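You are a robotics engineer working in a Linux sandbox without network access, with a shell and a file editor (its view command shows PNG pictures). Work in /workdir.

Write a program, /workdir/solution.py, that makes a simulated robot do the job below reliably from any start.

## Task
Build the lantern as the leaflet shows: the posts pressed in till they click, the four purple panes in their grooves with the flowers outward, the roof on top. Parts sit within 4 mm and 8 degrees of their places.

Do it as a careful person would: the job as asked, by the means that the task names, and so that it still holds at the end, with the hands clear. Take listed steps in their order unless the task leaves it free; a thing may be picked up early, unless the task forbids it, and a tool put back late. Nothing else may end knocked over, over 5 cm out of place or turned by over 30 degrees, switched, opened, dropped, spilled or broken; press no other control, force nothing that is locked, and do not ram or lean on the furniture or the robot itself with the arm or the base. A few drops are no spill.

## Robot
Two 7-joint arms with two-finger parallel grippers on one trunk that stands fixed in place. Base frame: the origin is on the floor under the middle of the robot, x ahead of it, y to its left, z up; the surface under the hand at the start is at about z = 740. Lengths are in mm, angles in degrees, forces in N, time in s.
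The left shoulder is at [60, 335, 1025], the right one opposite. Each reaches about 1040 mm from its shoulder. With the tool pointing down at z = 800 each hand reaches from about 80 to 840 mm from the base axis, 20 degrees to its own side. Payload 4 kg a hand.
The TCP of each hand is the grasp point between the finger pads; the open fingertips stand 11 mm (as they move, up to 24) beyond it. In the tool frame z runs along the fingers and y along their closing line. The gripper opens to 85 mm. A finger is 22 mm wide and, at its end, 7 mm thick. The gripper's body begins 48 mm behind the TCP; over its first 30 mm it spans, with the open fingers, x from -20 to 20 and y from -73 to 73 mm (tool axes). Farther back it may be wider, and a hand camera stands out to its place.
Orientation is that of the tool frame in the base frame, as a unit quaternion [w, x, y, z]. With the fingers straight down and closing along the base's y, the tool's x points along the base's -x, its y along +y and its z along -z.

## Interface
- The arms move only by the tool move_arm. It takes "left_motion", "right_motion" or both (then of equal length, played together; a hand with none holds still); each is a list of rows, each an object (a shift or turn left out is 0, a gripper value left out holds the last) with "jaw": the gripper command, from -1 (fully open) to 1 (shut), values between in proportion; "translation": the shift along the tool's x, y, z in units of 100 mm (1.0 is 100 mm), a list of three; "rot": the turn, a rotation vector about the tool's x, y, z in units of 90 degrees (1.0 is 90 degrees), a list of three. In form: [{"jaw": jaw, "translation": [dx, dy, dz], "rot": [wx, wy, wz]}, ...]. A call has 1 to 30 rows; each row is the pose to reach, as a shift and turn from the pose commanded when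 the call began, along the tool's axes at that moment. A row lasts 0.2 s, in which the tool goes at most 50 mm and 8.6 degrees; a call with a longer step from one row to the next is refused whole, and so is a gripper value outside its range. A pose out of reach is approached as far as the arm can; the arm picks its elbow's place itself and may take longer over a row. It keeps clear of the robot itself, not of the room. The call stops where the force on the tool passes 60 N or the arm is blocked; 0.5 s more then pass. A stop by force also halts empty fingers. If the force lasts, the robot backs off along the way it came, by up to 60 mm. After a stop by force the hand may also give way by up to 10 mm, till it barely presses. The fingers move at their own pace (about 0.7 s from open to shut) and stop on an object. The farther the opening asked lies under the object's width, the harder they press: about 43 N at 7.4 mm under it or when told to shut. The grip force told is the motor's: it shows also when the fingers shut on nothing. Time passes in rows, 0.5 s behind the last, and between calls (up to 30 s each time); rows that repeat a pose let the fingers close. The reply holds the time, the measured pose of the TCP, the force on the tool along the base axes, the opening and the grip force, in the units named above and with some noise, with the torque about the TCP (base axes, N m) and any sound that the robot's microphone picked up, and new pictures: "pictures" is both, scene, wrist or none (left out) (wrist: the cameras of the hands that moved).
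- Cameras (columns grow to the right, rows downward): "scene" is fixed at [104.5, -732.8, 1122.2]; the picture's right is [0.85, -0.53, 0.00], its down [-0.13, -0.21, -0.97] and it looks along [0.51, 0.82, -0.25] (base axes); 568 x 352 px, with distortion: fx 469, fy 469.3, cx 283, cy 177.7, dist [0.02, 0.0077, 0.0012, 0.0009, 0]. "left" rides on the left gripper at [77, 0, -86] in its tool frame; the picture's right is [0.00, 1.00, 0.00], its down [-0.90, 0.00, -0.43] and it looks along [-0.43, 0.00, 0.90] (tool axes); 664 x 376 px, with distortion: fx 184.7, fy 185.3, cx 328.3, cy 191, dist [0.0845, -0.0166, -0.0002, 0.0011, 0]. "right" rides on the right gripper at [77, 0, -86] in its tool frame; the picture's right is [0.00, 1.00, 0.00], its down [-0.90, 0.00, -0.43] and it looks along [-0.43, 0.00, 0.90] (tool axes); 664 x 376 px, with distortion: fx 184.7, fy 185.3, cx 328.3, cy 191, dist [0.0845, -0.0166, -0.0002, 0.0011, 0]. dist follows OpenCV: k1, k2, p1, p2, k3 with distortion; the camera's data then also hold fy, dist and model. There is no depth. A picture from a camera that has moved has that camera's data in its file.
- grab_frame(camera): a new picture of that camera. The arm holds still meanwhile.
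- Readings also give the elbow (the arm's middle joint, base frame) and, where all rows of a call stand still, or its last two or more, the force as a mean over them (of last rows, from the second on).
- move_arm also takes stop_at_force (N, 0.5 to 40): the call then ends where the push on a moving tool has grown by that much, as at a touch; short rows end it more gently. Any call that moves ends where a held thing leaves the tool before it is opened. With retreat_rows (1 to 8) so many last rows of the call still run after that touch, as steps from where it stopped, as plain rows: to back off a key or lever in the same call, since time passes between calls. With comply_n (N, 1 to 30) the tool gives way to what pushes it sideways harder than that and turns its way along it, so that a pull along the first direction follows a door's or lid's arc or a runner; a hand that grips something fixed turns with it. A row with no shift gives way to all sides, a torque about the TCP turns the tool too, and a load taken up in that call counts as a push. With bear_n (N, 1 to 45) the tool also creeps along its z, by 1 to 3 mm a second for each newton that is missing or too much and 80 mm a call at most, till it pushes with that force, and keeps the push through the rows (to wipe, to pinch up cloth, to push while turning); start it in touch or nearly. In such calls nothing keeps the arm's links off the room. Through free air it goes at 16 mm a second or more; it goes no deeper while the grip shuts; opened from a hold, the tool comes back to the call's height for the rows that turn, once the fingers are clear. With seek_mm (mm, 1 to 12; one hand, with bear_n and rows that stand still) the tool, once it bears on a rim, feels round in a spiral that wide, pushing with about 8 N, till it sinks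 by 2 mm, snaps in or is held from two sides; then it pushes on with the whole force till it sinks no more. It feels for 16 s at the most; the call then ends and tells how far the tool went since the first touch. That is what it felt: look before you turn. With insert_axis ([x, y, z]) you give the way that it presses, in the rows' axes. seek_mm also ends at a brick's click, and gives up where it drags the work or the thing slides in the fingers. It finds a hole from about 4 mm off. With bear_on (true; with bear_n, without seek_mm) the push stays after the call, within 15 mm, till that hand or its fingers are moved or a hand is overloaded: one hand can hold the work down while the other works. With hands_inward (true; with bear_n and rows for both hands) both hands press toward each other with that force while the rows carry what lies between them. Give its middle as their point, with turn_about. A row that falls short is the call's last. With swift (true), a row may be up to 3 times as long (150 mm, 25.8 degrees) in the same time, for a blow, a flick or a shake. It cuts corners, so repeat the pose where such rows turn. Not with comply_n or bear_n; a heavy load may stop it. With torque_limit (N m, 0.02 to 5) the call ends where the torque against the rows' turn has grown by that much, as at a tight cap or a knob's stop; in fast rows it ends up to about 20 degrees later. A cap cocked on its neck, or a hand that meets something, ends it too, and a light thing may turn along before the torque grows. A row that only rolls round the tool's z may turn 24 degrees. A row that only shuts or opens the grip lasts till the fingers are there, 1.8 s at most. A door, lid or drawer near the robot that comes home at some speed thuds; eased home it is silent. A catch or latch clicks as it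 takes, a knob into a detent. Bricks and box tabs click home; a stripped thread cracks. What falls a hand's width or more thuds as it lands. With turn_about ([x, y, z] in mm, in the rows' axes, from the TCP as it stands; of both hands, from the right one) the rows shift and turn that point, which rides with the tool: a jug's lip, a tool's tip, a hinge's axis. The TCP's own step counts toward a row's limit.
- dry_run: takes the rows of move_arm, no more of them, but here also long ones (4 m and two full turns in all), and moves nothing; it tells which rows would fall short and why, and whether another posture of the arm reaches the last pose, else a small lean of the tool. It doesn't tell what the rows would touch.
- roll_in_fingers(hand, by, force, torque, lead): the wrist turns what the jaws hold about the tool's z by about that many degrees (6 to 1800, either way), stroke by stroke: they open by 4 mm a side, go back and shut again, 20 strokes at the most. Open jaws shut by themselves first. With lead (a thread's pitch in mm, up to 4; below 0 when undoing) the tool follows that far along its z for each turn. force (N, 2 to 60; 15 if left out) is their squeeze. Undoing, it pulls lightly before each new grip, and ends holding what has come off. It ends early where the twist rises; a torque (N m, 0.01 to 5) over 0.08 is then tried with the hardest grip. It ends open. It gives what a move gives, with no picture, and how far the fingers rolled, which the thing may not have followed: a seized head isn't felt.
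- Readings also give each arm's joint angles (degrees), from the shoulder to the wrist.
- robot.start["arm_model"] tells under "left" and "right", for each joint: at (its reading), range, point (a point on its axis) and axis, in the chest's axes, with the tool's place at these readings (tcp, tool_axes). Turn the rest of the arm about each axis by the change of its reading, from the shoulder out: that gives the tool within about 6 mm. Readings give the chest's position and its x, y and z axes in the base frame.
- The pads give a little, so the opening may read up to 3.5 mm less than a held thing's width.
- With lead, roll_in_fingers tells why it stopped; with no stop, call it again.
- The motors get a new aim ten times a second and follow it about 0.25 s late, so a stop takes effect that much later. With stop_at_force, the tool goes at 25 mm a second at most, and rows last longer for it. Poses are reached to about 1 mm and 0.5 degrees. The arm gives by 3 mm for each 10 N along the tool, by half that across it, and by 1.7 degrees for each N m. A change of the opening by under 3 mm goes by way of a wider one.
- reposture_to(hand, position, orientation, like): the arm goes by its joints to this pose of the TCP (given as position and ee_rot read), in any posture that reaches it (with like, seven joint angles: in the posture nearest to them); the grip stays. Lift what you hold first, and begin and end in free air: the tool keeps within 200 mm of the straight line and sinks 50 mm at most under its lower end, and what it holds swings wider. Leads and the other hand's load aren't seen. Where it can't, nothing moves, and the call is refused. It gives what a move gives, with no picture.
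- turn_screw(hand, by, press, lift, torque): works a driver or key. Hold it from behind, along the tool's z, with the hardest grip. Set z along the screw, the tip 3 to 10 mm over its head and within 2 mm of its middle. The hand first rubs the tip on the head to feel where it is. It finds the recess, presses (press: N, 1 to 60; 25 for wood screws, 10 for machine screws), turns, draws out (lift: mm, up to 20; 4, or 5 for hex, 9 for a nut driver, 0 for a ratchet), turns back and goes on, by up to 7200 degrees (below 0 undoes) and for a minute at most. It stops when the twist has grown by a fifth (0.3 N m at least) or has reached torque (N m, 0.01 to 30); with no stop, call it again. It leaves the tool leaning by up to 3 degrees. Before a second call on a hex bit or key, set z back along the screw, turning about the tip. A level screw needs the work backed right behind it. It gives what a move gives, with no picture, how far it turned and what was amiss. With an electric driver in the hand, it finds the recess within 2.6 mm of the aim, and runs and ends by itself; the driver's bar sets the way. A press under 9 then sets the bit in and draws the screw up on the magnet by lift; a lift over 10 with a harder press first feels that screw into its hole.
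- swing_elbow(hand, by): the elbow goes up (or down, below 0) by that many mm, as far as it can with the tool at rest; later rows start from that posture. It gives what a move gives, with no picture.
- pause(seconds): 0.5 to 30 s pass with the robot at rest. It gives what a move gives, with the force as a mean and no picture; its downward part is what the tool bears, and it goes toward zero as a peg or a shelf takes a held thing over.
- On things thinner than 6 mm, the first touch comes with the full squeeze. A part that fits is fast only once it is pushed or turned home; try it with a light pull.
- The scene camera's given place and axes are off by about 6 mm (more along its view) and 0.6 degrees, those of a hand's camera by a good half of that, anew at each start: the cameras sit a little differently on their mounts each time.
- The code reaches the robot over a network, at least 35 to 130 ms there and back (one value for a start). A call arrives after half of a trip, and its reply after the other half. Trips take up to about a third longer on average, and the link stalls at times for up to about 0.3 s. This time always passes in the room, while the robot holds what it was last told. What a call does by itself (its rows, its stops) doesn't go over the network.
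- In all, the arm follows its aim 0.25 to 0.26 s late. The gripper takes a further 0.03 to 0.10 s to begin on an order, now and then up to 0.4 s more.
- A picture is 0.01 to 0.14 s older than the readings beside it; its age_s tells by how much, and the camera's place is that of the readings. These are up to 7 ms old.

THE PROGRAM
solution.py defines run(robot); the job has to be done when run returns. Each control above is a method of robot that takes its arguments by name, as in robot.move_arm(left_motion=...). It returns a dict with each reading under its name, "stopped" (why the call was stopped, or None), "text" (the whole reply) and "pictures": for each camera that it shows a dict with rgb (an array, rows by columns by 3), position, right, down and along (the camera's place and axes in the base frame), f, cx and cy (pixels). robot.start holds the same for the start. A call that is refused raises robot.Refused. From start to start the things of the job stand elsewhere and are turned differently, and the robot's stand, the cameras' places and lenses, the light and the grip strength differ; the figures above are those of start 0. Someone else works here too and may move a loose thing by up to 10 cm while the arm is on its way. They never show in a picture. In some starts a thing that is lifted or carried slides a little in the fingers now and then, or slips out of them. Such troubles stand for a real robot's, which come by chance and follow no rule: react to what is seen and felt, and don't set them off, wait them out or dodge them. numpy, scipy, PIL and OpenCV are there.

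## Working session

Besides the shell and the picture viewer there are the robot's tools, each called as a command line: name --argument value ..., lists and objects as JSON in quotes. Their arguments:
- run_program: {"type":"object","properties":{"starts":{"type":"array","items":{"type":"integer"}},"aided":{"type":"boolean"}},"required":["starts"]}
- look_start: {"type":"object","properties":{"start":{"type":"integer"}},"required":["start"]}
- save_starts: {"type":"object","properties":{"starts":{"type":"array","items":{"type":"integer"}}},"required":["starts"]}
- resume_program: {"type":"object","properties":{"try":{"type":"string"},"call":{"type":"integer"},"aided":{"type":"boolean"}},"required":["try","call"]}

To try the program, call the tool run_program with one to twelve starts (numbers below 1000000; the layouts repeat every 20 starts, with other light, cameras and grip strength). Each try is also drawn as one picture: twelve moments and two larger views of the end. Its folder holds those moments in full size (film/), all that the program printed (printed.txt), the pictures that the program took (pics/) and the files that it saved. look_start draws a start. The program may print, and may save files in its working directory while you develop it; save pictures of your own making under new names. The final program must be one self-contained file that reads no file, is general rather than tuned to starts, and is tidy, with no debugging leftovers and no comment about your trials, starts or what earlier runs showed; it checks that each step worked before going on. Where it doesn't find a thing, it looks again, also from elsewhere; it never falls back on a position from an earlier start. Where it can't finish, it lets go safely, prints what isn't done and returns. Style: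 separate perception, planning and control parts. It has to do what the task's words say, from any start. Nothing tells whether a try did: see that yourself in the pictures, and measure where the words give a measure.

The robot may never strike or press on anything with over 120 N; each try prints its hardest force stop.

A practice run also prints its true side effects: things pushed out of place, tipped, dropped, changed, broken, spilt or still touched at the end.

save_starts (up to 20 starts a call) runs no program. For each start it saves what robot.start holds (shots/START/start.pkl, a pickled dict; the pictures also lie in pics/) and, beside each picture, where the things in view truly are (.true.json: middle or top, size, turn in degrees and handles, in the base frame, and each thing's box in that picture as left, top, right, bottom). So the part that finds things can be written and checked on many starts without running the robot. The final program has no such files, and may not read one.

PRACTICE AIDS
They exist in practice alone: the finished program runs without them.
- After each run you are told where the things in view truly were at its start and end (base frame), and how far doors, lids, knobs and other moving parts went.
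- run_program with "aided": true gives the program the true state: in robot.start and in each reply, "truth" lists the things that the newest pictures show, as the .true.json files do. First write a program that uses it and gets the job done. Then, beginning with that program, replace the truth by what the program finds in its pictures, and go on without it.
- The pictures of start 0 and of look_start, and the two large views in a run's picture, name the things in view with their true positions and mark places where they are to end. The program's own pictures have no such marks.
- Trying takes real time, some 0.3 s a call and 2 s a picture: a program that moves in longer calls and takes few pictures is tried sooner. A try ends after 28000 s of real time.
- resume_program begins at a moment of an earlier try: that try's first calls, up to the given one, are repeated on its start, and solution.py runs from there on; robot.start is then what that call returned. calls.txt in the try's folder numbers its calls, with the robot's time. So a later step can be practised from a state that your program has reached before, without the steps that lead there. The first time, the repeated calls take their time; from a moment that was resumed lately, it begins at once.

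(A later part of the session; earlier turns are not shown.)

```bash
cd /workdir; cat src/f_job*
```

```text
# =============================================================================
# The job
# =============================================================================

class Job:
    """Builds the lantern part by part; one arm works while the other is parked."""

    ATTEMPTS = 8

    def __init__(self, robot):
        self.hands = {side: Hand(robot, side) for side in ("left", "right")}
        self.spaces = {side: hand.space for side, hand in self.hands.items()}
        self.scene = Scene()
        self.hand = None
        self.picked_from = None
        self.tried = []
        self.to_do = [POST] * 4 + [CANDLE, SHADE] + [PANE] * 4 + [ROOF]

    def use(self, side):
        if self.hand is not self.hands[side] or self.hand.is_wound_up():
            self.park()
            self.hand = self.hands[side]
            self.hand.take_posture(self.hand.space.park_pose())
        return self.hand

    def park(self):
        if self.hand:
            self.hand.travel(self.hand.space.park_pose(), 1000)
            self.hand = None

    def carrier(self):
        return next((hand for hand in self.hands.values() if hand.held), None)

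    def clicked(self):
        """Whether a post has clicked in since the present step began."""
        return any(hand.clicked for hand in self.hands.values())

    def free_sides(self, point):
        """The sides whose hands are empty, the nearer to the point first."""
        return sorted((side for side, hand in self.hands.items() if not hand.held),
                      key=lambda side: np.linalg.norm(point - self.spaces[side].shoulder))

    # ---- Looking

    def look_from(self, side, poses):
        hand = self.use(side)
        return [hand.travel(pose, picture=True) for pose in poses]

    def sweeps(self, point):
        """Ever more sets of views to search in: round the point first, then of the whole table."""
        point, sides = np.array([*point[:2], TABLE_Z]), self.free_sides(point)
        for distance, start in ((350, 70), (270, 20)):
            yield self.look_from(sides[0], self.spaces[sides[0]].poses_round(point, distance, start))
        for attempt, side in itertools.product(range(2), sides):
            yield self.look_from(side, self.spaces[side].survey_poses(attempt))

    def get_bearings(self, side):
        """Surveys one arm's side, calibrates its camera on the base and notes the parts there."""
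        hand, scene = self.use(side), self.scene
        for attempt in range(4):
            views = self.look_from(side, hand.space.survey_poses(attempt))
            hand.camera.learn_table(views)
            if (scene.base is None or attempt) and not scene.find_base(views):
                continue
            close = [hand.go(pose, picture=True) for pose in hand.space.poses_round(scene.base.t, 225)]
            base, supports = calibrate(views + close, scene.base)
            dbg('calibrated', side, base, hand.camera.error, np.array(supports))
            if len(supports) and min(supports[-len(close):]) > .55:
                scene.base = upright([*base.t[:2], TABLE_Z + BASE_HEIGHT], base.yaw)
                for shape in (POST, CANDLE, SHADE, PANE, ROOF):
                    if HANDLING[shape.name].side == side:
                        scene.take_stock(views, shape, self.to_do.count(shape))
                return views + close
            hand.camera.error = np.zeros(6)
        raise Trouble("the base was not found")

    def search(self, step, point):
        """Looks for a part whose place is not known, beginning near the point."""
        if not any(self.scene.add_stray(views, step) for views in self.sweeps(point)):
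            raise Missing(f"a {step.shape.name} was not found")

    def confirm(self, part, views):
        seen = self.scene.confirm(part, views)
        if seen is None:
            raise Lost(f"the {part.shape.name} is not where it was", part.pose.t)
        return seen

    def lantern_stayed(self, view):
        """Whether the view shows the lantern about where it was; if not, it is looked for."""
        hand, scene = self.hand, self.scene
        if scene.track([view], [Part(hand.held.shape, view.tool @ hand.held.pose)] if hand.held else []):
            return True
        if not any(scene.find_base(views) for views in self.sweeps(scene.base.t)):
            raise Trouble("the lantern was not found again")
        self.use(hand.side)
        return False

    # ---- Fetching

    def bring_base_near(self):
        """Slides the base by its ring, while that is empty, if the arms would not reach all its places."""
        scene = self.scene
        for _ in range(4):
            dbg('margin', reach_margin(self.spaces, scene.base))
            if reach_margin(self.spaces, scene.base) > (-8 if scene.built else 0) or CANDLE not in self.to_do:
                return
            shift = plan_slide(self.spaces, scene.base, scene.clutter, scene.loose)
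            dbg('slide', shift)
            if not shift.any():
                return
            hand = self.use(self.free_sides(scene.base.t)[0])
            in_ring = lambda height: plan_ring_grip(hand.space, scene.lantern()).shifted(height * Z)
            hand.travel(hand.space.within_reach(raised(in_ring(0), carry_height(None))), opening=0)
            if not self.lantern_stayed(hand.creep(in_ring(70), picture=True)):
                continue
            hand.creep(in_ring(8))
            if hand.feel(-14 * Z, 3, 1.2) and hand.pose.t[2] < in_ring(RING_HEIGHT / 2).t[2]:
                hand.go(hand.pose.shifted(1.0 * Z))
                start = hand.pose.t
                hand.feel(shift + 7 * unit(shift), 15, 5)
                dbg(' dragged', hand.pose.t - start, hand.force)
                hand.go(hand.pose.shifted(-3 * unit(shift)))
                scene.base = scene.base.shifted((hand.pose.t - start) * (1, 1, 0) - 4 * unit(shift))
            self.lantern_stayed(hand.rise(90, picture=True))

    def plan_grip(self, spaces, part, place):
        side, grip = plan_pick(spaces, part, place, self.scene.besides(part), self.tried)
        if grip is None:
            raise Trouble(f"the {part.shape.name} lies so that it cannot be gripped")
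        return side, grip, jaws_for(Part(part.shape, grip.inverse()))

    def approach(self, part, place):
        """Brings a hand close to the part, looking on the way; gives the part as seen and the grip on it."""
        side, grip, jaws = self.plan_grip(self.spaces, part, place)
        hand = self.use(side)
        over = lambda tool: hand.space.within_reach(raised(tool, carry_height(None)))
        lookout = over((part.pose @ before(grip, part.shape)).shifted(look_offset(hand.space, *part)))
        views = [hand.travel(lookout, opening=jaws.opening, picture=True)]
        part = self.confirm(part, views)
        for _ in range(3):
            _, grip, jaws = self.plan_grip({side: hand.space}, part, place)
            ready = part.pose @ before(grip, part.shape)
            hand.travel(over(ready), opening=jaws.opening)
            self.tried.append(part.pose @ grip)
            views.append(hand.creep(ready, picture=True))
            if part.shape is not PANE or jaws is PINCH:
                part = self.confirm(part, views)
            if (part.pose @ grip).angle(ready) < 20:
                return part, grip
        raise Trouble(f"the views do not agree on how the {part.shape.name} lies")

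    def pick(self, step):
        """Picks up a part for the step; a post that has dropped into its socket is pressed in instead."""
        scene, place = self.scene, self.scene.base @ step.pose
        if not scene.loose_of(step.shape):
            self.search(step, place.t)
        parts = scene.loose_of(step.shape)
        part = next((p for p in parts if has_room(self.spaces, p, place, scene.besides(p))), parts[0])
        part, grip = self.approach(part, place)
        hand = self.hand
        hand.take(part, grip)
        scene.forget(part)
        scene.search_views = []
        if not hand.held:
            raise Lost(f"the fingers missed the {part.shape.name}", part.pose.t)
        self.picked_from = hand.pose @ hand.held.pose
        if step.shape is POST and part.pose.distance(place) < 8:
            self.press()
        if is_crosswise(hand.held):
            hand.rise(25, 5)
        elif not self.clicked():
            hand.go(hand.space.within_reach(hand.pose @ Pose(-25 * Z)), 10)

    def hand_over(self, step):
        """Passes a part that was picked up lying to the other hand, which takes it by its top."""
        giver, shape, opening = self.hand, step.shape, HANDLING[step.shape.name].opening
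        taker = self.hands[self.free_sides(giver.pose.t)[0]]
        offer, grip = plan_hand_over(giver.space, taker.space, giver.held, self.scene.base @ step.pose)
        dbg('offer', offer, offer @ giver.held.pose @ grip)
        own_view, views = giver.travel(offer, 1010, picture=True), []
        offered = lambda: giver.pose @ giver.held.pose
        try:
            taker.take_posture(taker.space.park_pose())
            for move, stand_off in ((taker.go, Pose(-110 * Z)), (taker.creep, Pose(-55 * Z))):
                views.append(move(offered() @ grip @ stand_off, opening=opening, picture=True))
                seen = measure_offered(own_view, views, hand_part(giver.pose, giver.opening), giver.held)
                if seen and seen.pose.angle(giver.held.pose) > 90:
                    giver.held = seen
                    raise Trouble(f"the {shape.name} is offered by its wrong end")
                giver.held = seen or giver.held
            if seen:
                taker.creep(offered() @ before(grip, shape))
                taker.take(Part(shape, offered()), grip)
            if not taker.held:
                raise Trouble(f"the other hand did not get the {shape.name}")
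        except Trouble:
            self.withdraw(taker)
            raise
        self.hand = taker
        self.withdraw(giver)

    def withdraw(self, hand):
        hand.let_go()
        hand.draw_back(70)
        hand.go(hand.space.park_pose())

    # ---- Setting in

    def line_up(self, step):
        """Brings the held part over its place; gives the tool's pose that seats it.

        A part that has slid in the fingers may touch early, and a post may even click in.
        """
        hand, scene, hover = self.hand, self.scene, HANDLING[step.shape.name].hover
        for _ in range(3):
            place = step.pose @ plan_seat_turn(hand.space, hand.held, scene.base @ step.pose, scene.lantern())
            seat = lambda: scene.base @ place @ hand.held.pose.inverse()
            lookout = raised(seat(), carry_height(hand.held))
            if step.shape is ROOF:
                lookout = roof_lookout(hand.space, lookout)
            view = hand.travel(hand.space.within_reach(lookout), picture=True)
            hand.held = measure_held(view, hand.held)
            if not self.lantern_stayed(view):
                continue
            if step.shape is ROOF:
                hand.travel(hand.space.within_reach(raised(seat(), carry_height(hand.held))))
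            try:
                view = hand.creep(seat().shifted(hover * Z), picture=True)
                hand.held = measure_held(view, hand.held)
                if self.clicked() or step.shape is ROOF or self.lantern_stayed(view):
                    return seat()
            except Stopped:
                if self.clicked():
                    return seat()
                hover += 25
        raise Trouble(f"the {step.shape.name} could not be lined up")

    def lower(self, shape, seat):
        """Lowers the held part by touch; tells whether it went home."""
        hand, handling = self.hand, HANDLING[shape.name]
        above_seat = lambda: hand.pose.t[2] - seat.t[2]
        hand.settle(raised(seat.shifted(handling.hover * Z), hand.pose.t[2]), .6, 4)
        touched = shape is PANE and hand.feel(-(above_seat() - 10) * Z, handling.force, 3.4)
        touched = touched or hand.feel(-(above_seat() + 8) * Z, handling.force, 1.4)
        dbg(' felt', touched, hand.pose.t - seat.t, hand.force)
        if shape is POST:
            return above_seat() < 6 and self.press() or self.clicked()
        return touched and above_seat() < (32 if shape is PANE else 3.5)

    def press(self):
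        """Presses the held post, which stands in its socket, harder and harder; tells whether it clicked."""
        for force in (12, 18):
            if not self.clicked():
                self.hand.feel(-10 * Z, force, 1.3)
                dbg(' pushed', self.hand.pose.t, self.hand.force)
        return self.clicked()

    def set_in(self, step):
        """Sets the held part in its place and lets go."""
        hand, handling = self.hand, HANDLING[step.shape.name]
        for dx, dy in seat_offsets(step.shape):
            seat = hand.pose if self.clicked() else self.line_up(step) @ Pose((dx, dy, 0))
            if self.clicked() or self.lower(step.shape, seat):
                hand.let_go()
                hand.rise(45, 12)
                return
            hand.rise(max(seat.t[2] + handling.hover - hand.pose.t[2], 5), 10)
        raise Trouble(f"the {step.shape.name} does not go in")

    def check(self, step):
        """Counts the part as built if the hand's camera shows it in its place."""
        hand, scene = self.hand, self.scene
        for poses in inspection_poses(hand.space, hand.pose, scene.placed(step)):
            views = [hand.travel(pose, picture=True) for pose in poses]
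            if step.shape is not ROOF:
                scene.track(views, [scene.placed(step)])
            part, place = scene.inspect(views, step), scene.placed(step).pose
            if part is not None and part.pose.distance(place) < 3.8 and part.pose.angle(place) < 7:
                scene.built.append(step)
                return
        if part is None:
            raise Lost(f"the {step.shape.name} is not in its place", place.t)
        scene.loose.insert(0, part)
        raise Trouble(f"the {step.shape.name} is not seated")

    # ---- The whole

    def recover(self, step, trouble):
        """Frees the working hand from where it got stuck, and looks for the part if that was lost."""
        if self.hand:
            if not self.hand.held:
                self.hand.let_go()
            self.hand.draw_back(25)
        if isinstance(trouble, Lost):
            self.search(step, trouble.place)

    def install(self, step):
        """Gets one part into the lantern, starting anew from wherever an attempt has left it."""
        trouble, self.tried = None, []
        for hand in self.hands.values():
            hand.clicked = False
        for _ in range(self.ATTEMPTS):
            try:
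                if trouble:
                    self.recover(step, trouble)
                self.bring_base_near()
                if self.carrier():
                    self.use(self.carrier().side)
                else:
                    self.pick(step)
                if is_crosswise(self.hand.held):
                    self.hand_over(step)
                self.set_in(step)
                self.check(step)
                self.to_do.remove(step.shape)
                return
            except Trouble as error:
                if isinstance(error, Missing) and isinstance(trouble, Missing):
                    raise
                trouble = error
                dbg('TROUBLE', step.shape.name, trouble)
                print(f"Trouble with a {step.shape.name}: {trouble}.")
        raise trouble

    def build(self):
        for hand in self.hands.values():
            hand.take_posture(hand.space.park_pose())
        views = self.get_bearings("left") + self.get_bearings("right")
        self.scene.clutter = cluttered_places(views, self.scene.base)
        for step in leaflet(self.scene.base, self.spaces):
            self.install(step)

    def finish(self):
        """Sets down what is still held, about where it came from, and takes the hands clear."""
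        if self.carrier():
            hand = self.use(self.carrier().side)
            goal = plan_put_back(hand.held, self.picked_from)
            hand.travel(hand.space.within_reach(raised(goal, carry_height(hand.held))))
            hand.feel(goal.t - hand.pose.t - 15 * Z, 3, 3)
        if self.hand:
            self.hand.let_go()
        self.park()


def run(robot):
    job = Job(robot)
    for stage in (job.build, job.finish):
        try:
            stage()
        except Trouble as trouble:
            print(f"Stopped: {trouble}.")
    if job.to_do:
        print(f"Not done; not yet in the lantern: {', '.join(shape.name for shape in job.to_do)}.")
    else:
        print("The lantern is built.")
```

```bash
cd /workdir; for n in 832 874 972 996 1168 1170; do sed -n "${n}p" solution.py; done; echo; cat src/c2_scene.py; cat src/e_ctl.py
```

```text
            guess = Pose(middle + POST_BODY / 2 * axis - POST_HALF * face, np.column_stack([face, np.cross(axis, face), axis]))
        matches += [(score, np.r_[place, TABLE_Z + height]) for score, place, _ in chart.best_places(template, [0], .35)]
    fits = [fit([view], model, view.tool @ Pose(slide * Z), (.1, .1, 5, .1, .1, .1 + twist)) for slide in (0, 9, 18, 27)]
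    fits = [fit(views, model, hand.pose @ turn(swing * Y), (5, 1.5, 3, 2, 6, 2), covers) for swing in range(-20, 21, 10)]
        spots = [(330, 280, 1085, 90), (430, 470, 1085, 90), (600, 320, 1060, 90), (430, 190, 1085, 90), (480, 50, 1050, 30)]
            spots = [(480, 520, 1030, 130), (350, 380, 1040, 10), (620, 400, 1020, 0), (560, 170, 1030, 60), (380, 20, 1030, -20)]



# =============================================================================
# Perception: keeping track
# =============================================================================

def resting(part):
    """The part, set level on the table or a board if it stands so nearly."""
    shape, pose = part
    if shape is PANE:
        pose = Pose(pose.t, facing(pose.R[:, 1]))
    if pose.tilt > (6.5 if shape is CANDLE else 3.5):
        return Part(shape, pose)
    position = pose.t.copy()
    if shape in (CANDLE, SHADE, ROOF):
        floor = TABLE_Z + BOARD_HEIGHT * (position[2] > TABLE_Z + BOARD_HEIGHT / 2)
        position[2] = floor if abs(position[2] - floor) < 2 else position[2]
    return Part(shape, upright(position, pose.yaw))


def measure_held(view, held):
    """Where a part lies in the fingers now, given where it lay.

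    Most often it slides straight down, and the roof also twists on its round knob.
    Other small changes are taken for errors of the measurement.
    """
    if held.shape is PANE:
        return held
    model, twist = lambda eye: placed_edges(held, eye), 3.0 * (held.shape is ROOF)
    fits = [fit([view], model, view.tool @ Pose(slide * Z), (.1, .1, 5, .1, .1, .1 + twist)) for slide in (0, 9, 18, 27)]
    pin = lambda f: mark_share([view], Part(POST, f.pose @ held.pose)) if held.shape is POST else 0
    sunk = max(fits, key=lambda f: f.support + .3 * pin(f) + .1 * (f is fits[0]))
    skewed = fit([view], model, sunk.pose, (2.5, .2, 3, .3, 3, .3 + twist))
    seen = Part(held.shape, view.tool.inverse() @ skewed.pose @ held.pose)
    change = box_corners(seen) - box_corners(held)
    dbg('   held', np.array([f.support for f in fits]), skewed.support, held.pose.t, seen.pose.t, rotation_vector(seen.pose.R @ held.pose.R.T))
    if skewed.support < .5:
        return held
    if held.shape is ROOF or (skewed.support > sunk.support + .25 and np.abs(change[:, 0]).max() > 4):
        return seen
    slide = change[:, 2].mean()
    return Part(held.shape, held.pose.shifted(slide * Z)) if abs(slide) > 2.5 else held


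def measure_offered(own_view, views, hand, held):
    """Where a part that a hand holds crosswise lies in its fingers, in which it swings easily; None if unseen.

    A pane faces that hand's own camera; anything else is seen better by the other hand's.
    """
    if held.shape is PANE:
        views, covers, shape = [own_view], [], PANE._replace(edges=fallen_pane_edges)
    else:
        covers, shape = [hand], held.shape
    model = lambda eye: placed_edges(Part(shape, held.pose), eye)
    fits = [fit(views, model, hand.pose @ turn(swing * Y), (5, 1.5, 3, 2, 6, 2), covers) for swing in range(-20, 21, 10)]
    best = max(fits, key=lambda f: f.support)
    part = Part(held.shape, best.pose @ held.pose)
    dbg('  offered', (hand.pose.inverse() @ best.pose).t, rotation_vector((hand.pose.inverse() @ best.pose).R), np.array([f.support for f in fits]), top_vote(views, part))
    if best.support < .5:
        return None
    return Part(held.shape, hand.pose.inverse() @ (part if top_vote(views, part) > -.1 else end_for_end(part)).pose)


class Scene:
    """What is known of the table: the lantern so far, in its base's frame, and the loose parts.

    The loose parts are listed in the order in which they are best used.
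    """

    def __init__(self):
        self.base = None
        self.built = []
        self.loose = []
        self.holders = []
        self.clutter = np.empty((0, 3))
        self.search_views = []

    def placed(self, step):
        return Part(step.shape, self.base @ step.pose)

    def lantern(self):
        return [Part(BASE, self.base)] + [self.placed(step) for step in self.built]

    def besides(self, part=None):
        return self.lantern() + [p for p in self.loose if p is not part] + self.holders

    def loose_of(self, shape):
        return [p for p in self.loose if p.shape is shape]

    def forget(self, part):
        self.loose = [p for p in self.loose if p is not part]

    def take_stock(self, views, shape, count):
        """Notes the parts of a shape as they are laid out, the nearest to the robot first."""
        found = sorted(find_all(views, shape, count, self.lantern()), key=lambda p: p.pose.t[0])
        self.loose += found
        self.holders += [Part(HOLDERS[shape.name], p.pose) for p in found if shape.name in HOLDERS]
        dbg('stock', shape.name, *[p.pose for p in found])

    def add_stray(self, views, step):
        """Notes one more part for the step, which may even have dropped into its place; tells whether one is seen."""
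        if self.built and not self.track(views):
            self.find_base(views)
        shape = step.shape
        part = find_stray(views, shape, self.besides()) or self.inspect(views, step, .68)
        dbg('stray', shape.name, part and part.pose)
        if part is not None:
            self.loose.insert(0, resting(part))
            self.search_views = views
        return part is not None

    def confirm(self, part, views):
        """The loose part as close views show it; None, and forgotten, if they do not."""
        shape, pose = part
        covers = [c for c in self.besides(part) if c.pose.distance(pose) > 20]
        self.forget(part)
        model, views = shape.edges, self.search_views + views
        if pose.tilt > (4 if shape is PANE else 25):
            pose = fit_fallen(views, part, covers)[1].pose
            model = fallen_pane_edges if shape is PANE else model
        else:
            pose = fit(views, model, pose, np.array(SEARCHES[shape.name].spread) * .7, covers).pose
        support = fit(views[-1:], model, pose, np.full(6, .01), covers, reach=0).support
        dbg('  confirm', shape.name, pose, support, top_vote(views, Part(shape, pose)))
        if support < .55:
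            return None
        if shape is PANE and flower_vote(views, pose, covers) < 0:
            pose = pose @ turn(180 * Z)
        self.loose.insert(0, resting(Part(shape, pose)))
        return self.loose[0]

    def track(self, views, covers=()):
        """Updates the lantern's place; tells whether the views show it near the old one."""
        result = fit(views, frame_edges(self.built), self.base, (4, 4, .01, .01, .01, 3), covers)
        dbg('  track', result.pose, result.support, sum(len(p.points) for p in result.probes))
        if result.support > .55:
            self.base = upright(result.pose.t, result.pose.yaw)
        return result.support > .55

    def find_base(self, views):
        """Looks for the base anywhere, or for the lantern round its old place; tells whether the views show it."""
        if self.built:
            lantern = Shape("lantern", frame_edges(self.built), BASE.boxes)
            part = find_one(views, lantern, around(self.base.t, 260), [], self.base.yaw)
        else:
            part = find_one(views, BASE, WHOLE_TABLE, [])
        if part is not None:
            yaw = part.pose.yaw if self.base is None else self.base.yaw + wrap(part.pose.yaw - self.base.yaw, 90)
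            self.base = upright([*part.pose.t[:2], TABLE_Z + BASE_HEIGHT], yaw)
            dbg('base', self.base)
        return part is not None

    def inspect(self, views, step, least_support=.5):
        """The part that was set in for the step, as the views show it; None if they do not."""
        spread = {PANE.name: (2, 1, 4, 1, .01, 1), CANDLE.name: (2, 2, 2, 1, 1, .01),
                  SHADE.name: (2, 2, 2, 2, 2, .01)}.get(step.shape.name, (2, 2, 2, 2, 2, 2))
        result = fit(views, step.shape.edges, self.base @ step.pose, spread, self.lantern())
        dbg('  inspect', step.shape.name, (self.base @ step.pose).inverse() @ result.pose, result.support, sum(len(p.points) for p in result.probes))
        return Part(step.shape, result.pose) if result.support > least_support else None


# =============================================================================
# Control
# =============================================================================

class Trouble(Exception):
    """A step did not go as planned."""


class Stopped(Trouble):
    """A move ended early, at a touch."""


class Missing(Trouble):
    """A search of the whole table was in vain."""


class Lost(Trouble):
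    """A part is not where it should be; it was last known near the place."""

    def __init__(self, message, place):
        super().__init__(message)
        self.place = place


class Hand:
    """One arm with its gripper and camera. All moves start from the measured pose."""

    def __init__(self, robot, side):
        self.robot, self.side = robot, side
        self.space = Workspace(robot.start, side)
        self.camera = Camera()
        self.held = None
        self.jaws = None
        self.clicked = False
        self._note(robot.start)

    def _note(self, reply):
        w, x, y, z = reply[f"{self.side}_ee_rot"]
        self.reply = reply
        self.pose = Pose(reply[f"{self.side}_position"], Rotation.from_quat([x, y, z, w]).as_matrix())
        self.opening = reply[f"{self.side}_width"]
        self.force = np.array(reply.get(f"{self.side}_mean force", reply[f"{self.side}_force"]))
        self.joints = reply[f"{self.side}_joint angles"]
        self.clicked |= "snap" in str(reply.get("heard"))

    def _call(self, control, **arguments):
        try:
            self._note(control(**arguments))
        except self.robot.Refused as refusal:
            raise Trouble(f"the {self.side} arm refused a move: {refusal}") from refusal

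    def _send(self, poses, opening=None, **options):
        """Plays the poses as one call; tells whether it ran to its end."""
        inverse = self.pose.inverse()
        rows = []
        for pose in poses:
            step = inverse @ pose
            rows.append({"translation": (step.t / 100).tolist(), "rot": (rotation_vector(step.R) / 90).tolist()})
            if opening is not None:
                rows[-1]["jaw"] = float(np.clip(1 - 2 * opening / FULL_OPENING, -1, 1))
        self._call(self.robot.move_arm, **{f"{self.side}_motion": rows}, **options)
        stopped = self.reply["stopped"]
        if self.held and ("left the tool" in str(stopped) or not self.is_gripping()):
            shape, self.held = self.held.shape, None
            raise Lost(f"the {shape.name} left the fingers", self.pose.t)
        return not stopped

    def _rows(self, waypoints, goal, pace):
        """Poses a row apart through the waypoints, each a point and a share of the turn to the goal."""
        first = np.r_[self.space.unwound_yaw(self.pose, self.joints[6]), yaw_and_lean(self.pose)[1]]
        last = np.r_[self.space.unwound_yaw(goal), yaw_and_lean(goal)[1]]
        if self.pose.angle(goal) < 20 and self.pose.distance(goal) < 150:
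            last[0] = first[0] + wrap(last[0] - first[0])
        states = np.array([np.r_[self.pose.t, first]]
                          + [np.r_[point, first + share * (last - first)] for point, share in waypoints])
        steps = np.diff(states, axis=0)
        lengths = np.maximum(np.linalg.norm(steps[:, :3], axis=1) / pace,
                             np.linalg.norm(steps[:, 3:], axis=1) / 7.5)
        poses = []
        for state, step, length in zip(states, steps, lengths):
            count = int(np.ceil(length - .02))
            for k in range(1, count + 1):
                s = state + step * k / count
                poses.append(tool_pose(s[:3], s[3], s[4:]))
        return poses or [goal]

    def _follow(self, poses, opening=None, picture=False, **options):
        for k in range(0, len(poses), 27):
            rows, is_last = poses[k:k + 27], k + 27 >= len(poses)
            if is_last and picture:
                options["pictures"] = "wrist"
            if not self._send(rows + rows[-1:] * (2 if is_last and picture else 1), opening, **options):
                return False
        return True

    def _move(self, plan, goal, opening=None, picture=False, **options):
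        """Follows the planned rows, once more if the arm falls short; gives the view if asked for one."""
        for _ in range(2):
            if not self._follow(plan(), opening, picture, **options):
                raise Stopped(f"the {self.side} hand touched something")
            if self.pose.distance(goal) < 8 and self.pose.angle(goal) < 4:
                return self._view() if picture else None
            plan = lambda: self._rows([(goal.t, 1.0)], goal, 20)
        raise Trouble(f"the {self.side} arm fell short of its goal")

    def _view(self):
        return View(self.reply["pictures"][self.side], self.pose.t, self.opening, self.camera)

    def go(self, goal, pace=40, **options):
        """Straight to the goal."""
        return self._move(lambda: self._rows([(goal.t, 1.0)], goal, pace), goal, **options)

    def creep(self, goal, **options):
        """Straight to the goal through tight places; a touch on the way is trouble."""
        return self.go(goal, 5, stop_at_force=6, **options)

    def travel(self, goal, height=0.0, **options):
        """To the goal by way of a height that clears everything."""
        height = max(height, carry_height(self.held))
        return self._move(lambda: self._rows(self.space.route(self.pose, goal, height), goal, 40), goal, **options)

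    def rise(self, offset, pace=20, **options):
        return self.go(self.space.within_reach(self.pose.shifted(offset * Z)), pace, **options)

    def draw_back(self, distance):
        """Back along the fingers."""
        self.go(self.space.within_reach(self.pose @ Pose(-distance * Z)), 12)

    def settle(self, goal, tolerance, tries):
        """Corrects the pose till it is within the tolerance across."""
        for _ in range(tries):
            if np.linalg.norm((self.pose.t - goal.t)[:2]) < tolerance and self.pose.distance(goal) < 2.5:
                break
            self.go(goal, pace=8)

    def feel(self, offset, force, pace):
        """Moves by the offset till the push has grown by the force; tells whether it touched."""
        count = int(np.ceil(np.linalg.norm(offset) / pace))
        poses = [self.pose.shifted(np.array(offset) * k / count) for k in range(1, count + 1)]
        return not self._follow(poses, stop_at_force=force)

    def is_gripping(self):
        return max(self.jaws.width - 4, self.jaws.width / 2) < self.opening < self.jaws.width + 3

    def let_go(self):
        """Opens fingers that have shut on a part, just wide enough for it."""
        jaws, self.jaws, self.held = self.jaws, None, None
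        if jaws:
            self._send([self.pose] * 3, jaws.opening)

    def reach_for(self, goal):
        """Moves in to the goal, or nearly."""
        try:
            self.creep(goal)
            self.settle(goal, 1.0, 2)
        except Trouble:
            if self.pose.distance(goal) > 7:
                raise
            self.draw_back(1.5)

    def dip_to(self, goal):
        """Moves in to the goal exactly, and over the last bit by a light touch."""
        self.creep(goal @ Pose(-10 * Z))
        self.settle(goal @ Pose(-10 * Z), .4, 4)
        self.feel(goal.t - self.pose.t, 2, .8)

    def take(self, part, grip):
        """Moves in to the grip and shuts the fingers; the part is held if they stop at its width."""
        jaws = jaws_for(Part(part.shape, grip.inverse()))
        (self.dip_to if jaws is PINCH else self.reach_for)(part.pose @ grip)
        self.jaws = jaws
        self._send([self.pose] * 3, jaws.shut)
        dbg('grip', self.pose, (part.pose @ grip).inverse()(self.pose.t), self.opening, self.force)
        if self.is_gripping():
            self.held = as_gripped(self.pose, part, grip)

    def is_wound_up(self):
        """Whether the shoulder's joints have drifted far from the posture with the elbow up."""
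        return abs(self.joints[2]) > 65 or self.joints[1] < -10

    def take_posture(self, goal):
        """Goes to the goal with the elbow up."""
        x, y, z, w = Rotation.from_matrix(goal.R).as_quat()
        bearing = -self.space.sign * heading(self.space.to_wrist(goal))
        self._call(self.robot.reposture_to, hand=self.side, position=goal.t.tolist(), orientation=[w, x, y, z],
                   like=[bearing, 5, 0, 100, 0, 75, self.space.roll(goal)])
```

```bash
cd /workdir; cat src/d_plan.py
```

```text
# =============================================================================
# Planning: the arms
# =============================================================================

def tool_pose(position, yaw, lean=(0, 0, 0)):
    return Pose(position, rotation(lean) @ rotation(yaw * Z) @ DOWN)


def yaw_and_lean(tool):
    """Splits a tool's orientation into a yaw and a lean from straight down."""
    lean = unit(np.cross(-Z, tool.R[:, 2])) * angle_between(-Z, tool.R[:, 2])
    return heading((rotation(-lean) @ tool.R @ DOWN)[:, 0]), lean


class Workspace:
    """What one arm reaches, and how its last joint has to stand for a pose."""

    def __init__(self, start, side):
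        model = start["arm_model"][side]
        chest = Pose(start["chest position"], np.array(start["chest axes"], float).T)
        shoulder, elbow, wrist = (np.array(model["point"][k], float) for k in (1, 3, 5))
        upper, fore = np.linalg.norm(elbow - shoulder), np.linalg.norm(wrist - elbow)
        fold = np.radians(model["range"][3][1])
        self.sign = 1 if side == "left" else -1
        self.shoulder = chest(shoulder)
        self.hand_length = float(np.linalg.norm(np.array(model["tcp"]) - wrist))
        self.farthest = upper + fore - 10
        self.nearest = np.sqrt(upper ** 2 + fore ** 2 + 2 * upper * fore * np.cos(fold)) + 8

    def to_wrist(self, tool):
        return tool.t - self.hand_length * tool.R[:, 2] - self.shoulder

    def margin(self, tool):
        """How far inside the arm's reach the pose lies."""
        stretch = np.linalg.norm(self.to_wrist(tool))
        return min(self.farthest - stretch, stretch - self.nearest)

    def within_reach(self, tool):
        """The pose, drawn in toward the shoulder at its own height if the arm is too short for it."""
        v = self.to_wrist(tool)
        excess = np.hypot(v[0], v[1]) - np.sqrt(self.farthest ** 2 - v[2] ** 2)
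        return tool.shifted(-max(excess, 0) * direction(heading(v)))

    def roll(self, tool):
        """The last joint's angle for the pose, roughly."""
        return wrap(180 - self.sign * (yaw_and_lean(tool)[0] - heading(self.to_wrist(tool))))

    def unwound_yaw(self, tool, roll=None):
        """The tool's yaw, counted so that the last joint never passes its stop."""
        roll = self.roll(tool) if roll is None else roll
        rough = heading(self.to_wrist(tool)) + self.sign * (180 - roll)
        return rough + wrap(yaw_and_lean(tool)[0] - rough)

    def strain(self, tool):
        """A cost that is high near the arm's limits and lowest with the camera to the side."""
        roll = self.roll(tool)
        return max(0, abs(roll) - 140) * 1.5 + max(0, 8 - self.margin(tool)) * 3 + abs(roll - 100) / 100

    def way_up(self, tool, height):
        rise = max(height - tool.t[2], 0)
        return [self.within_reach(tool.shifted(z * Z)).t for z in np.linspace(0, rise, int(rise / 38) + 2)[1:]]

    def route(self, start, goal, height):
        """Points up, across at the height and down, each with the share of the turn made by then."""
        up, down = self.way_up(start, height), self.way_up(goal, height)[::-1]
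        return [(point, 0.0) for point in up] + [(point, 1.0) for point in down + [goal.t]]

    def park_pose(self):
        return tool_pose([340, 470 * self.sign, 1090], 75 * self.sign)

    def survey_poses(self, attempt):
        """Poses that show the arm's side of the table; each attempt has other ones."""
        spots = [(330, 280, 1085, 90), (430, 470, 1085, 90), (600, 320, 1060, 90), (430, 190, 1085, 90), (480, 50, 1050, 30)]
        if attempt % 2:
            spots = [(480, 520, 1030, 130), (350, 380, 1040, 10), (620, 400, 1020, 0), (560, 170, 1030, 60), (380, 20, 1030, -20)]
        return [self.within_reach(tool_pose([x, self.sign * y, z], self.sign * yaw)) for x, y, z, yaw in spots]

    def poses_round(self, point, distance, first_yaw=70):
        """Poses that show the point from three sides, with the camera at about that distance."""
        bearing, poses = heading(point - self.shoulder), []
        for yaw, lean in ((first_yaw, 20), (first_yaw + 100, 10), (first_yaw + 200, 20)):
            tool = tool_pose([0, 0, 0], bearing + self.sign * yaw, -lean * direction(bearing + 90))
            poses.append(self.within_reach(tool.shifted(point - tool(distance * unit([-.25, 0, 1]) + CAMERA_PLACE))))
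        return poses


# =============================================================================
# Planning: the parts
# =============================================================================

# Nothing on the table reaches up to this height while the lantern has no roof.
CLEAR_HEIGHT = 918.0

# How a shape is handled: the arm on whose side it is expected, the height of the grip on it, its
# width there, the opening that goes over it, the turns that the grip may have and that leave the
# part as it is, how far over its seat it is lined up, and the force that tells it is down.
Handling = namedtuple("Handling", "side grip width opening grip_turns symmetry hover force")
QUARTERS, ANY_TURN = range(0, 360, 90), range(0, 360, 15)
HANDLING = {POST.name: Handling("left", -12, 2 * POST_HALF, 38, QUARTERS, QUARTERS, 22, 8),
            CANDLE.name: Handling("left", 32, 2 * CANDLE_RADIUS, 55, ANY_TURN, ANY_TURN, 16, 3),
            SHADE.name: Handling("left", 50, 2 * SHADE_RADIUS, 72, ANY_TURN, ANY_TURN, 16, 3),
            PANE.name: Handling("right", 45, PANE_THICKNESS, 24, (0, 180), (0,), 100, 4),
            ROOF.name: Handling("left", 49, 2 * KNOB_RADIUS, 50, QUARTERS, QUARTERS, 20, 4)}


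# A part that lies is gripped crosswise, at one of these heights of its own, and passed to the other hand.
CROSSWISE_HEIGHTS = {POST.name: range(-110, -61, 8), CANDLE.name: (11,), SHADE.name: (15,)}
MEETING_PLACE = np.array([430.0, 0.0, 1020.0])

# The width of what the fingers hold, the opening that goes over it, and the one that is asked for to hold it.
Jaws = namedtuple("Jaws", "width opening shut")
PINCH, PINCH_LEAN, PINCH_DEPTH = Jaws(54, 60.5, 48), 25, 4


def leaflet(base, spaces):
    """The parts at their places in the base's frame, in the order of building; far ones come first."""
    def far_first(parts, side):
        return sorted(parts, key=lambda p: -np.linalg.norm(base(p.pose.t) - spaces[side].shoulder))

    posts = [Part(POST, Pose(corner + POST_BODY * Z)) for corner in corners()]
    panes = [Part(PANE, upright(SOCKET_OFFSET * out + PANE_RADIUS * Z, heading(out) - 90)) for out, _ in sides()]
    panes.sort(key=lambda p: -base(p.pose.t)[0])
    return (far_first(posts, HANDLING[POST.name].side) + [Part(CANDLE, Pose()), Part(SHADE, Pose())]
            + panes + [Part(ROOF, Pose(POST_BODY * Z))])


def obstacle_points(parts, near):
    points = np.vstack([pose(grid_in_box(*box, 6)) for shape, pose in parts for box in shape.boxes])
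    return points[np.linalg.norm((points - near)[:, :2], axis=1) < 140]


def clearance(tool, opening, obstacles):
    """The least distance from the hand to the obstacle points, as it comes down along its fingers."""
    if not len(obstacles):
        return np.inf
    local = tool.inverse()(obstacles)
    return min(np.linalg.norm(np.maximum(np.maximum(np.array([*low[:2], -200]) - local, local - high), 0), axis=1).min()
               for low, high in hand_boxes(opening))


def cost(space, tool, opening, obstacles):
    return space.strain(tool) + 4 * max(0, 15 - clearance(tool, opening, obstacles))


def seats(held, place):
    """The tool's poses that put the held part at the place."""
    return [place @ turn(a * Z) @ held.pose.inverse() for a in HANDLING[held.shape.name].symmetry]


def top_grips(shape, turns=(0,)):
    """The tool's poses, in a part's frame, that hold it for setting in; a pane has them at any turn of its rim."""
    handling = HANDLING[shape.name]
    return [turn(b * Y) @ upright(handling.grip * Z, a) @ Pose(R=DOWN) for a in handling.grip_turns for b in turns]


def crosswise_grips(shape):
    """The tool's poses, in a part's frame, that pick it up lying.

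    A pane is pinched between its hole and its rim by the lower corners of the leaning fingertips.
    """
    handling = HANDLING[shape.name]
    if shape is PANE:
        between = Pose((PANE_HOLE + PANE_RADIUS) / 2 * Z, rotation(90 * X))
        corner = Pose(PINCH_DEPTH * Z, rotation(PINCH_LEAN * Y)) @ Pose((FINGER_HALF_WIDTH, 0, -fingertip(PINCH.width)))
        return [turn(b * Y) @ turn(face * Z) @ between @ turn(flip * Z) @ corner
                for b in ANY_TURN for face in (0, 180) for flip in (0, 180)]
    across = turn(90 * Y) @ Pose((5 - fingertip(handling.width)) * Z)
    return [upright(height * Z, a) @ across @ turn(flip * Z)
            for height in CROSSWISE_HEIGHTS.get(shape.name, ()) for a in handling.grip_turns for flip in (0, 180)]


def grips_on(part):
    """Those grips on a part that come more or less from above."""
    grips = top_grips(part.shape, ANY_TURN if part.shape is PANE and part.pose.tilt > 1 else (0,))
    return [grip for grip in grips + crosswise_grips(part.shape) if (part.pose @ grip).tilt > 125]


def is_crosswise(held):
    return abs(held.pose.R[2, 1]) > .5 if held.shape is PANE else abs(held.pose.R[2, 2]) < .5


def in_hand(shape, pose):
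    """The part at a pose in the tool's frame; of a pane held by its rim, the top is toward the wrist."""
    held = Part(shape, pose)
    if shape is PANE and not is_crosswise(held):
        return Part(shape, Pose(pose.t, DOWN @ facing(DOWN @ pose.R[:, 1])))
    return held


def jaws_for(held):
    if held.shape is PANE and is_crosswise(held):
        return PINCH
    return Jaws(HANDLING[held.shape.name].width, HANDLING[held.shape.name].opening, 0)


def seat_strain(space, shape, grip, place):
    return min(map(space.strain, seats(in_hand(shape, grip.inverse()), place)))


def plan_pick(spaces, part, place, others, tried=()):
    """The arm, and the tool's pose in the part's frame, that suit both picking the part up and setting it in.

    Poses of the tool that were tried in vain are avoided.
    """
    usual, obstacles = HANDLING[part.shape.name].side, obstacle_points(others, part.pose.t)

    def total(choice):
        side, grip = choice
        tool, held = part.pose @ grip, Part(part.shape, grip.inverse())
        if not is_crosswise(held):
            later = seat_strain(spaces[side], part.shape, grip, place) + 10 * (side != usual)
        elif part.shape is PANE:
            later = 15 + 3 * (side == usual) + 40 * abs(tool.R[2, 1])
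        else:
            later = abs(grip.t[2] - MIDDLES[part.shape.name]) / 30 + 3 * (side == usual)
        again = sum(tool.distance(old) < 25 and tool.angle(old) < 40 for old in tried)
        return cost(spaces[side], tool, jaws_for(held).opening, obstacles) + (180 - tool.tilt) / 5 + later + 15 * again

    return min(itertools.product(spaces, grips_on(part)), key=total, default=(None, None))


def has_room(spaces, part, place, others):
    """Whether a hand gets at the part without touching the others."""
    _, grip = plan_pick(spaces, part, place, others)
    return grip is not None and clearance(part.pose @ grip, jaws_for(Part(part.shape, grip.inverse())).opening,
                                          obstacle_points(others, part.pose.t)) > 1


def before(grip, shape):
    """The grip, drawn back along the fingers till they are just clear of the part."""
    return grip @ Pose((box_corners(Part(shape, grip.inverse()))[:, 2].min() - 34) * Z)


def plan_hand_over(giver, taker, held, place):
    """The giving tool's pose and the taker's grip on the part.

    The hands meet in front of the robot and lean alike, the taker's camera ahead.
    """
    fingers = obstacle_points([hand_part(Pose(), jaws_for(held).width)], np.zeros(3))

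    def offer(grip):
        other = held.pose @ grip
        down, across = unit(Z + other.R[:, 2]), unit(Z - other.R[:, 2]) * taker.sign
        axes = np.array([np.cross(down, across), across, -down])
        return Pose(MEETING_PLACE - axes @ other.t / 2, axes)

    def total(grip):
        tool = offer(grip)
        other = tool @ held.pose @ grip
        return (giver.strain(tool) + cost(taker, other, HANDLING[held.shape.name].opening, tool(fingers))
                + seat_strain(taker, held.shape, grip, place) - 10 * other.R[0, 0])

    grip = min(top_grips(held.shape, ANY_TURN if held.shape is PANE else (0,)), key=total)
    return offer(grip), grip


def plan_put_back(held, origin):
    """The tool's pose that returns a held part; one that lay, and is now held by its top, is stood there."""
    tool = origin @ held.pose.inverse()
    if tool.tilt > 120:
        return tool
    middle = origin(MIDDLES[held.shape.name] * Z)
    return tool_pose([*middle[:2], TABLE_Z + box_corners(held)[:, 2].max()], heading(middle) + 180)


def seat_offsets(shape):
    """The shifts across the tool to try in turn; how far aside a pane sits in the fingers cannot be seen."""
    offsets = [(0, 0), (0, 0), (1.5, 0), (-1.5, 0), (0, 1.5), (0, -1.5)]
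    return [(4 * dx, dy) for dx, dy in offsets] if shape is PANE else offsets


def plan_seat_turn(space, held, place, others):
    """Which of the part's equal turns to set it in with."""
    handling, obstacles = HANDLING[held.shape.name], obstacle_points(others, place.t)
    costs = [cost(space, seat, handling.opening, obstacles) for seat in seats(held, place)]
    return turn(handling.symmetry[int(np.argmin(costs))] * Z)


def as_gripped(tool, part, grip):
    """The part in the tool's frame once the fingers have centred it between them."""
    held, meant = tool.inverse() @ part.pose, grip.inverse()
    free = (0, 1, 1) if part.shape is ROOF else (0, 1, 0)
    twist = rotation(rotation_vector(held.R @ meant.R.T) * free)
    return in_hand(part.shape, Pose((held.t[0], meant.t[1], held.t[2]), twist @ meant.R))


def carry_height(held):
    """The TCP's height at which the held part passes over everything."""
    return CLEAR_HEIGHT + (max(box_corners(held)[:, 2].max(), 24) if held else 24)


def raised(tool, height):
    return tool.shifted(max(height - tool.t[2], 0) * Z)


def look_offset(space, shape, pose):
    """How far aside the hand has to be to see a part at the pose, if not right over it."""
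    if shape is PANE:
        return 60 * pose.R[:, 1] * np.sign(pose.R[:, 1] @ (space.shoulder - pose.t))
    return np.zeros(3)


def inspection_poses(space, tool, part):
    """Ever more searching sets of poses from which the hand that has set a part in can see it."""
    over = raised(tool, carry_height(None) + 35 * (part.shape is ROOF))
    aside = look_offset(space, *part)
    first = space.within_reach(over.shifted(1.6 * aside))
    second = space.within_reach(over.shifted(2.4 * aside) if aside.any() else over @ Pose(50 * X))
    return [first], [second], space.poses_round(part.pose.t, 300)


def roof_lookout(space, tool):
    """A pose beside the given one, and still over the table, from which the camera sees the lantern past the roof."""
    return min((tool_pose(tool.t + 220 * space.sign * Y, yaw) for yaw in (0, 180)), key=space.strain)


def reach_margin(spaces, base):
    """How far inside the arms' reach the hardest step of the building lies."""
    margins = []
    for shape, pose in leaflet(base, spaces):
        handling = HANDLING[shape.name]
        for height in (0, handling.hover + 3):
            margins.append(spaces[handling.side].margin(base @ pose @ Pose((handling.grip + height) * Z, DOWN)))
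    return min(margins)


def plan_ring_grip(space, lantern):
    """The tool's pose with its shut fingertips on the base, in the middle of the ring."""
    base = lantern[0].pose
    tools = [tool_pose(base.t + fingertip(0) * Z, yaw) for yaw in ANY_TURN]
    obstacles = obstacle_points(lantern, base.t)
    return min(tools, key=lambda tool: cost(space, tool, 0, obstacles[obstacles[:, 2] > base.t[2]]))


def plan_slide(spaces, base, clutter, loose):
    """A short shift over bare table that brings the lantern within reach, or nearest to it."""
    def gap(points, shift):
        return np.abs(base.shifted(shift).inverse()(points)[:, :2]).max(1, initial=0).min(initial=200) - PLATE_HALF

    parts = np.vstack([np.empty((0, 3)), *map(box_corners, loose)])
    best, best_score = np.zeros(3), min(reach_margin(spaces, base), 10)
    for bearing in range(90, 271, 10):
        for length in range(10, 161, 10):
            shift = length * direction(bearing)
            room, elbow_room = gap(clutter, shift), gap(parts, shift)
            if min(room, elbow_room) < min(6, gap(clutter, 0 * shift) - 1):
                break
            score = (min(reach_margin(spaces, base.shifted(shift)), 10) - length / 30
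                     - max(0, 20 - room) / 4 - max(0, 50 - elbow_room) / 4)
            if score > best_score:
                best, best_score = shift, score
    return best
```

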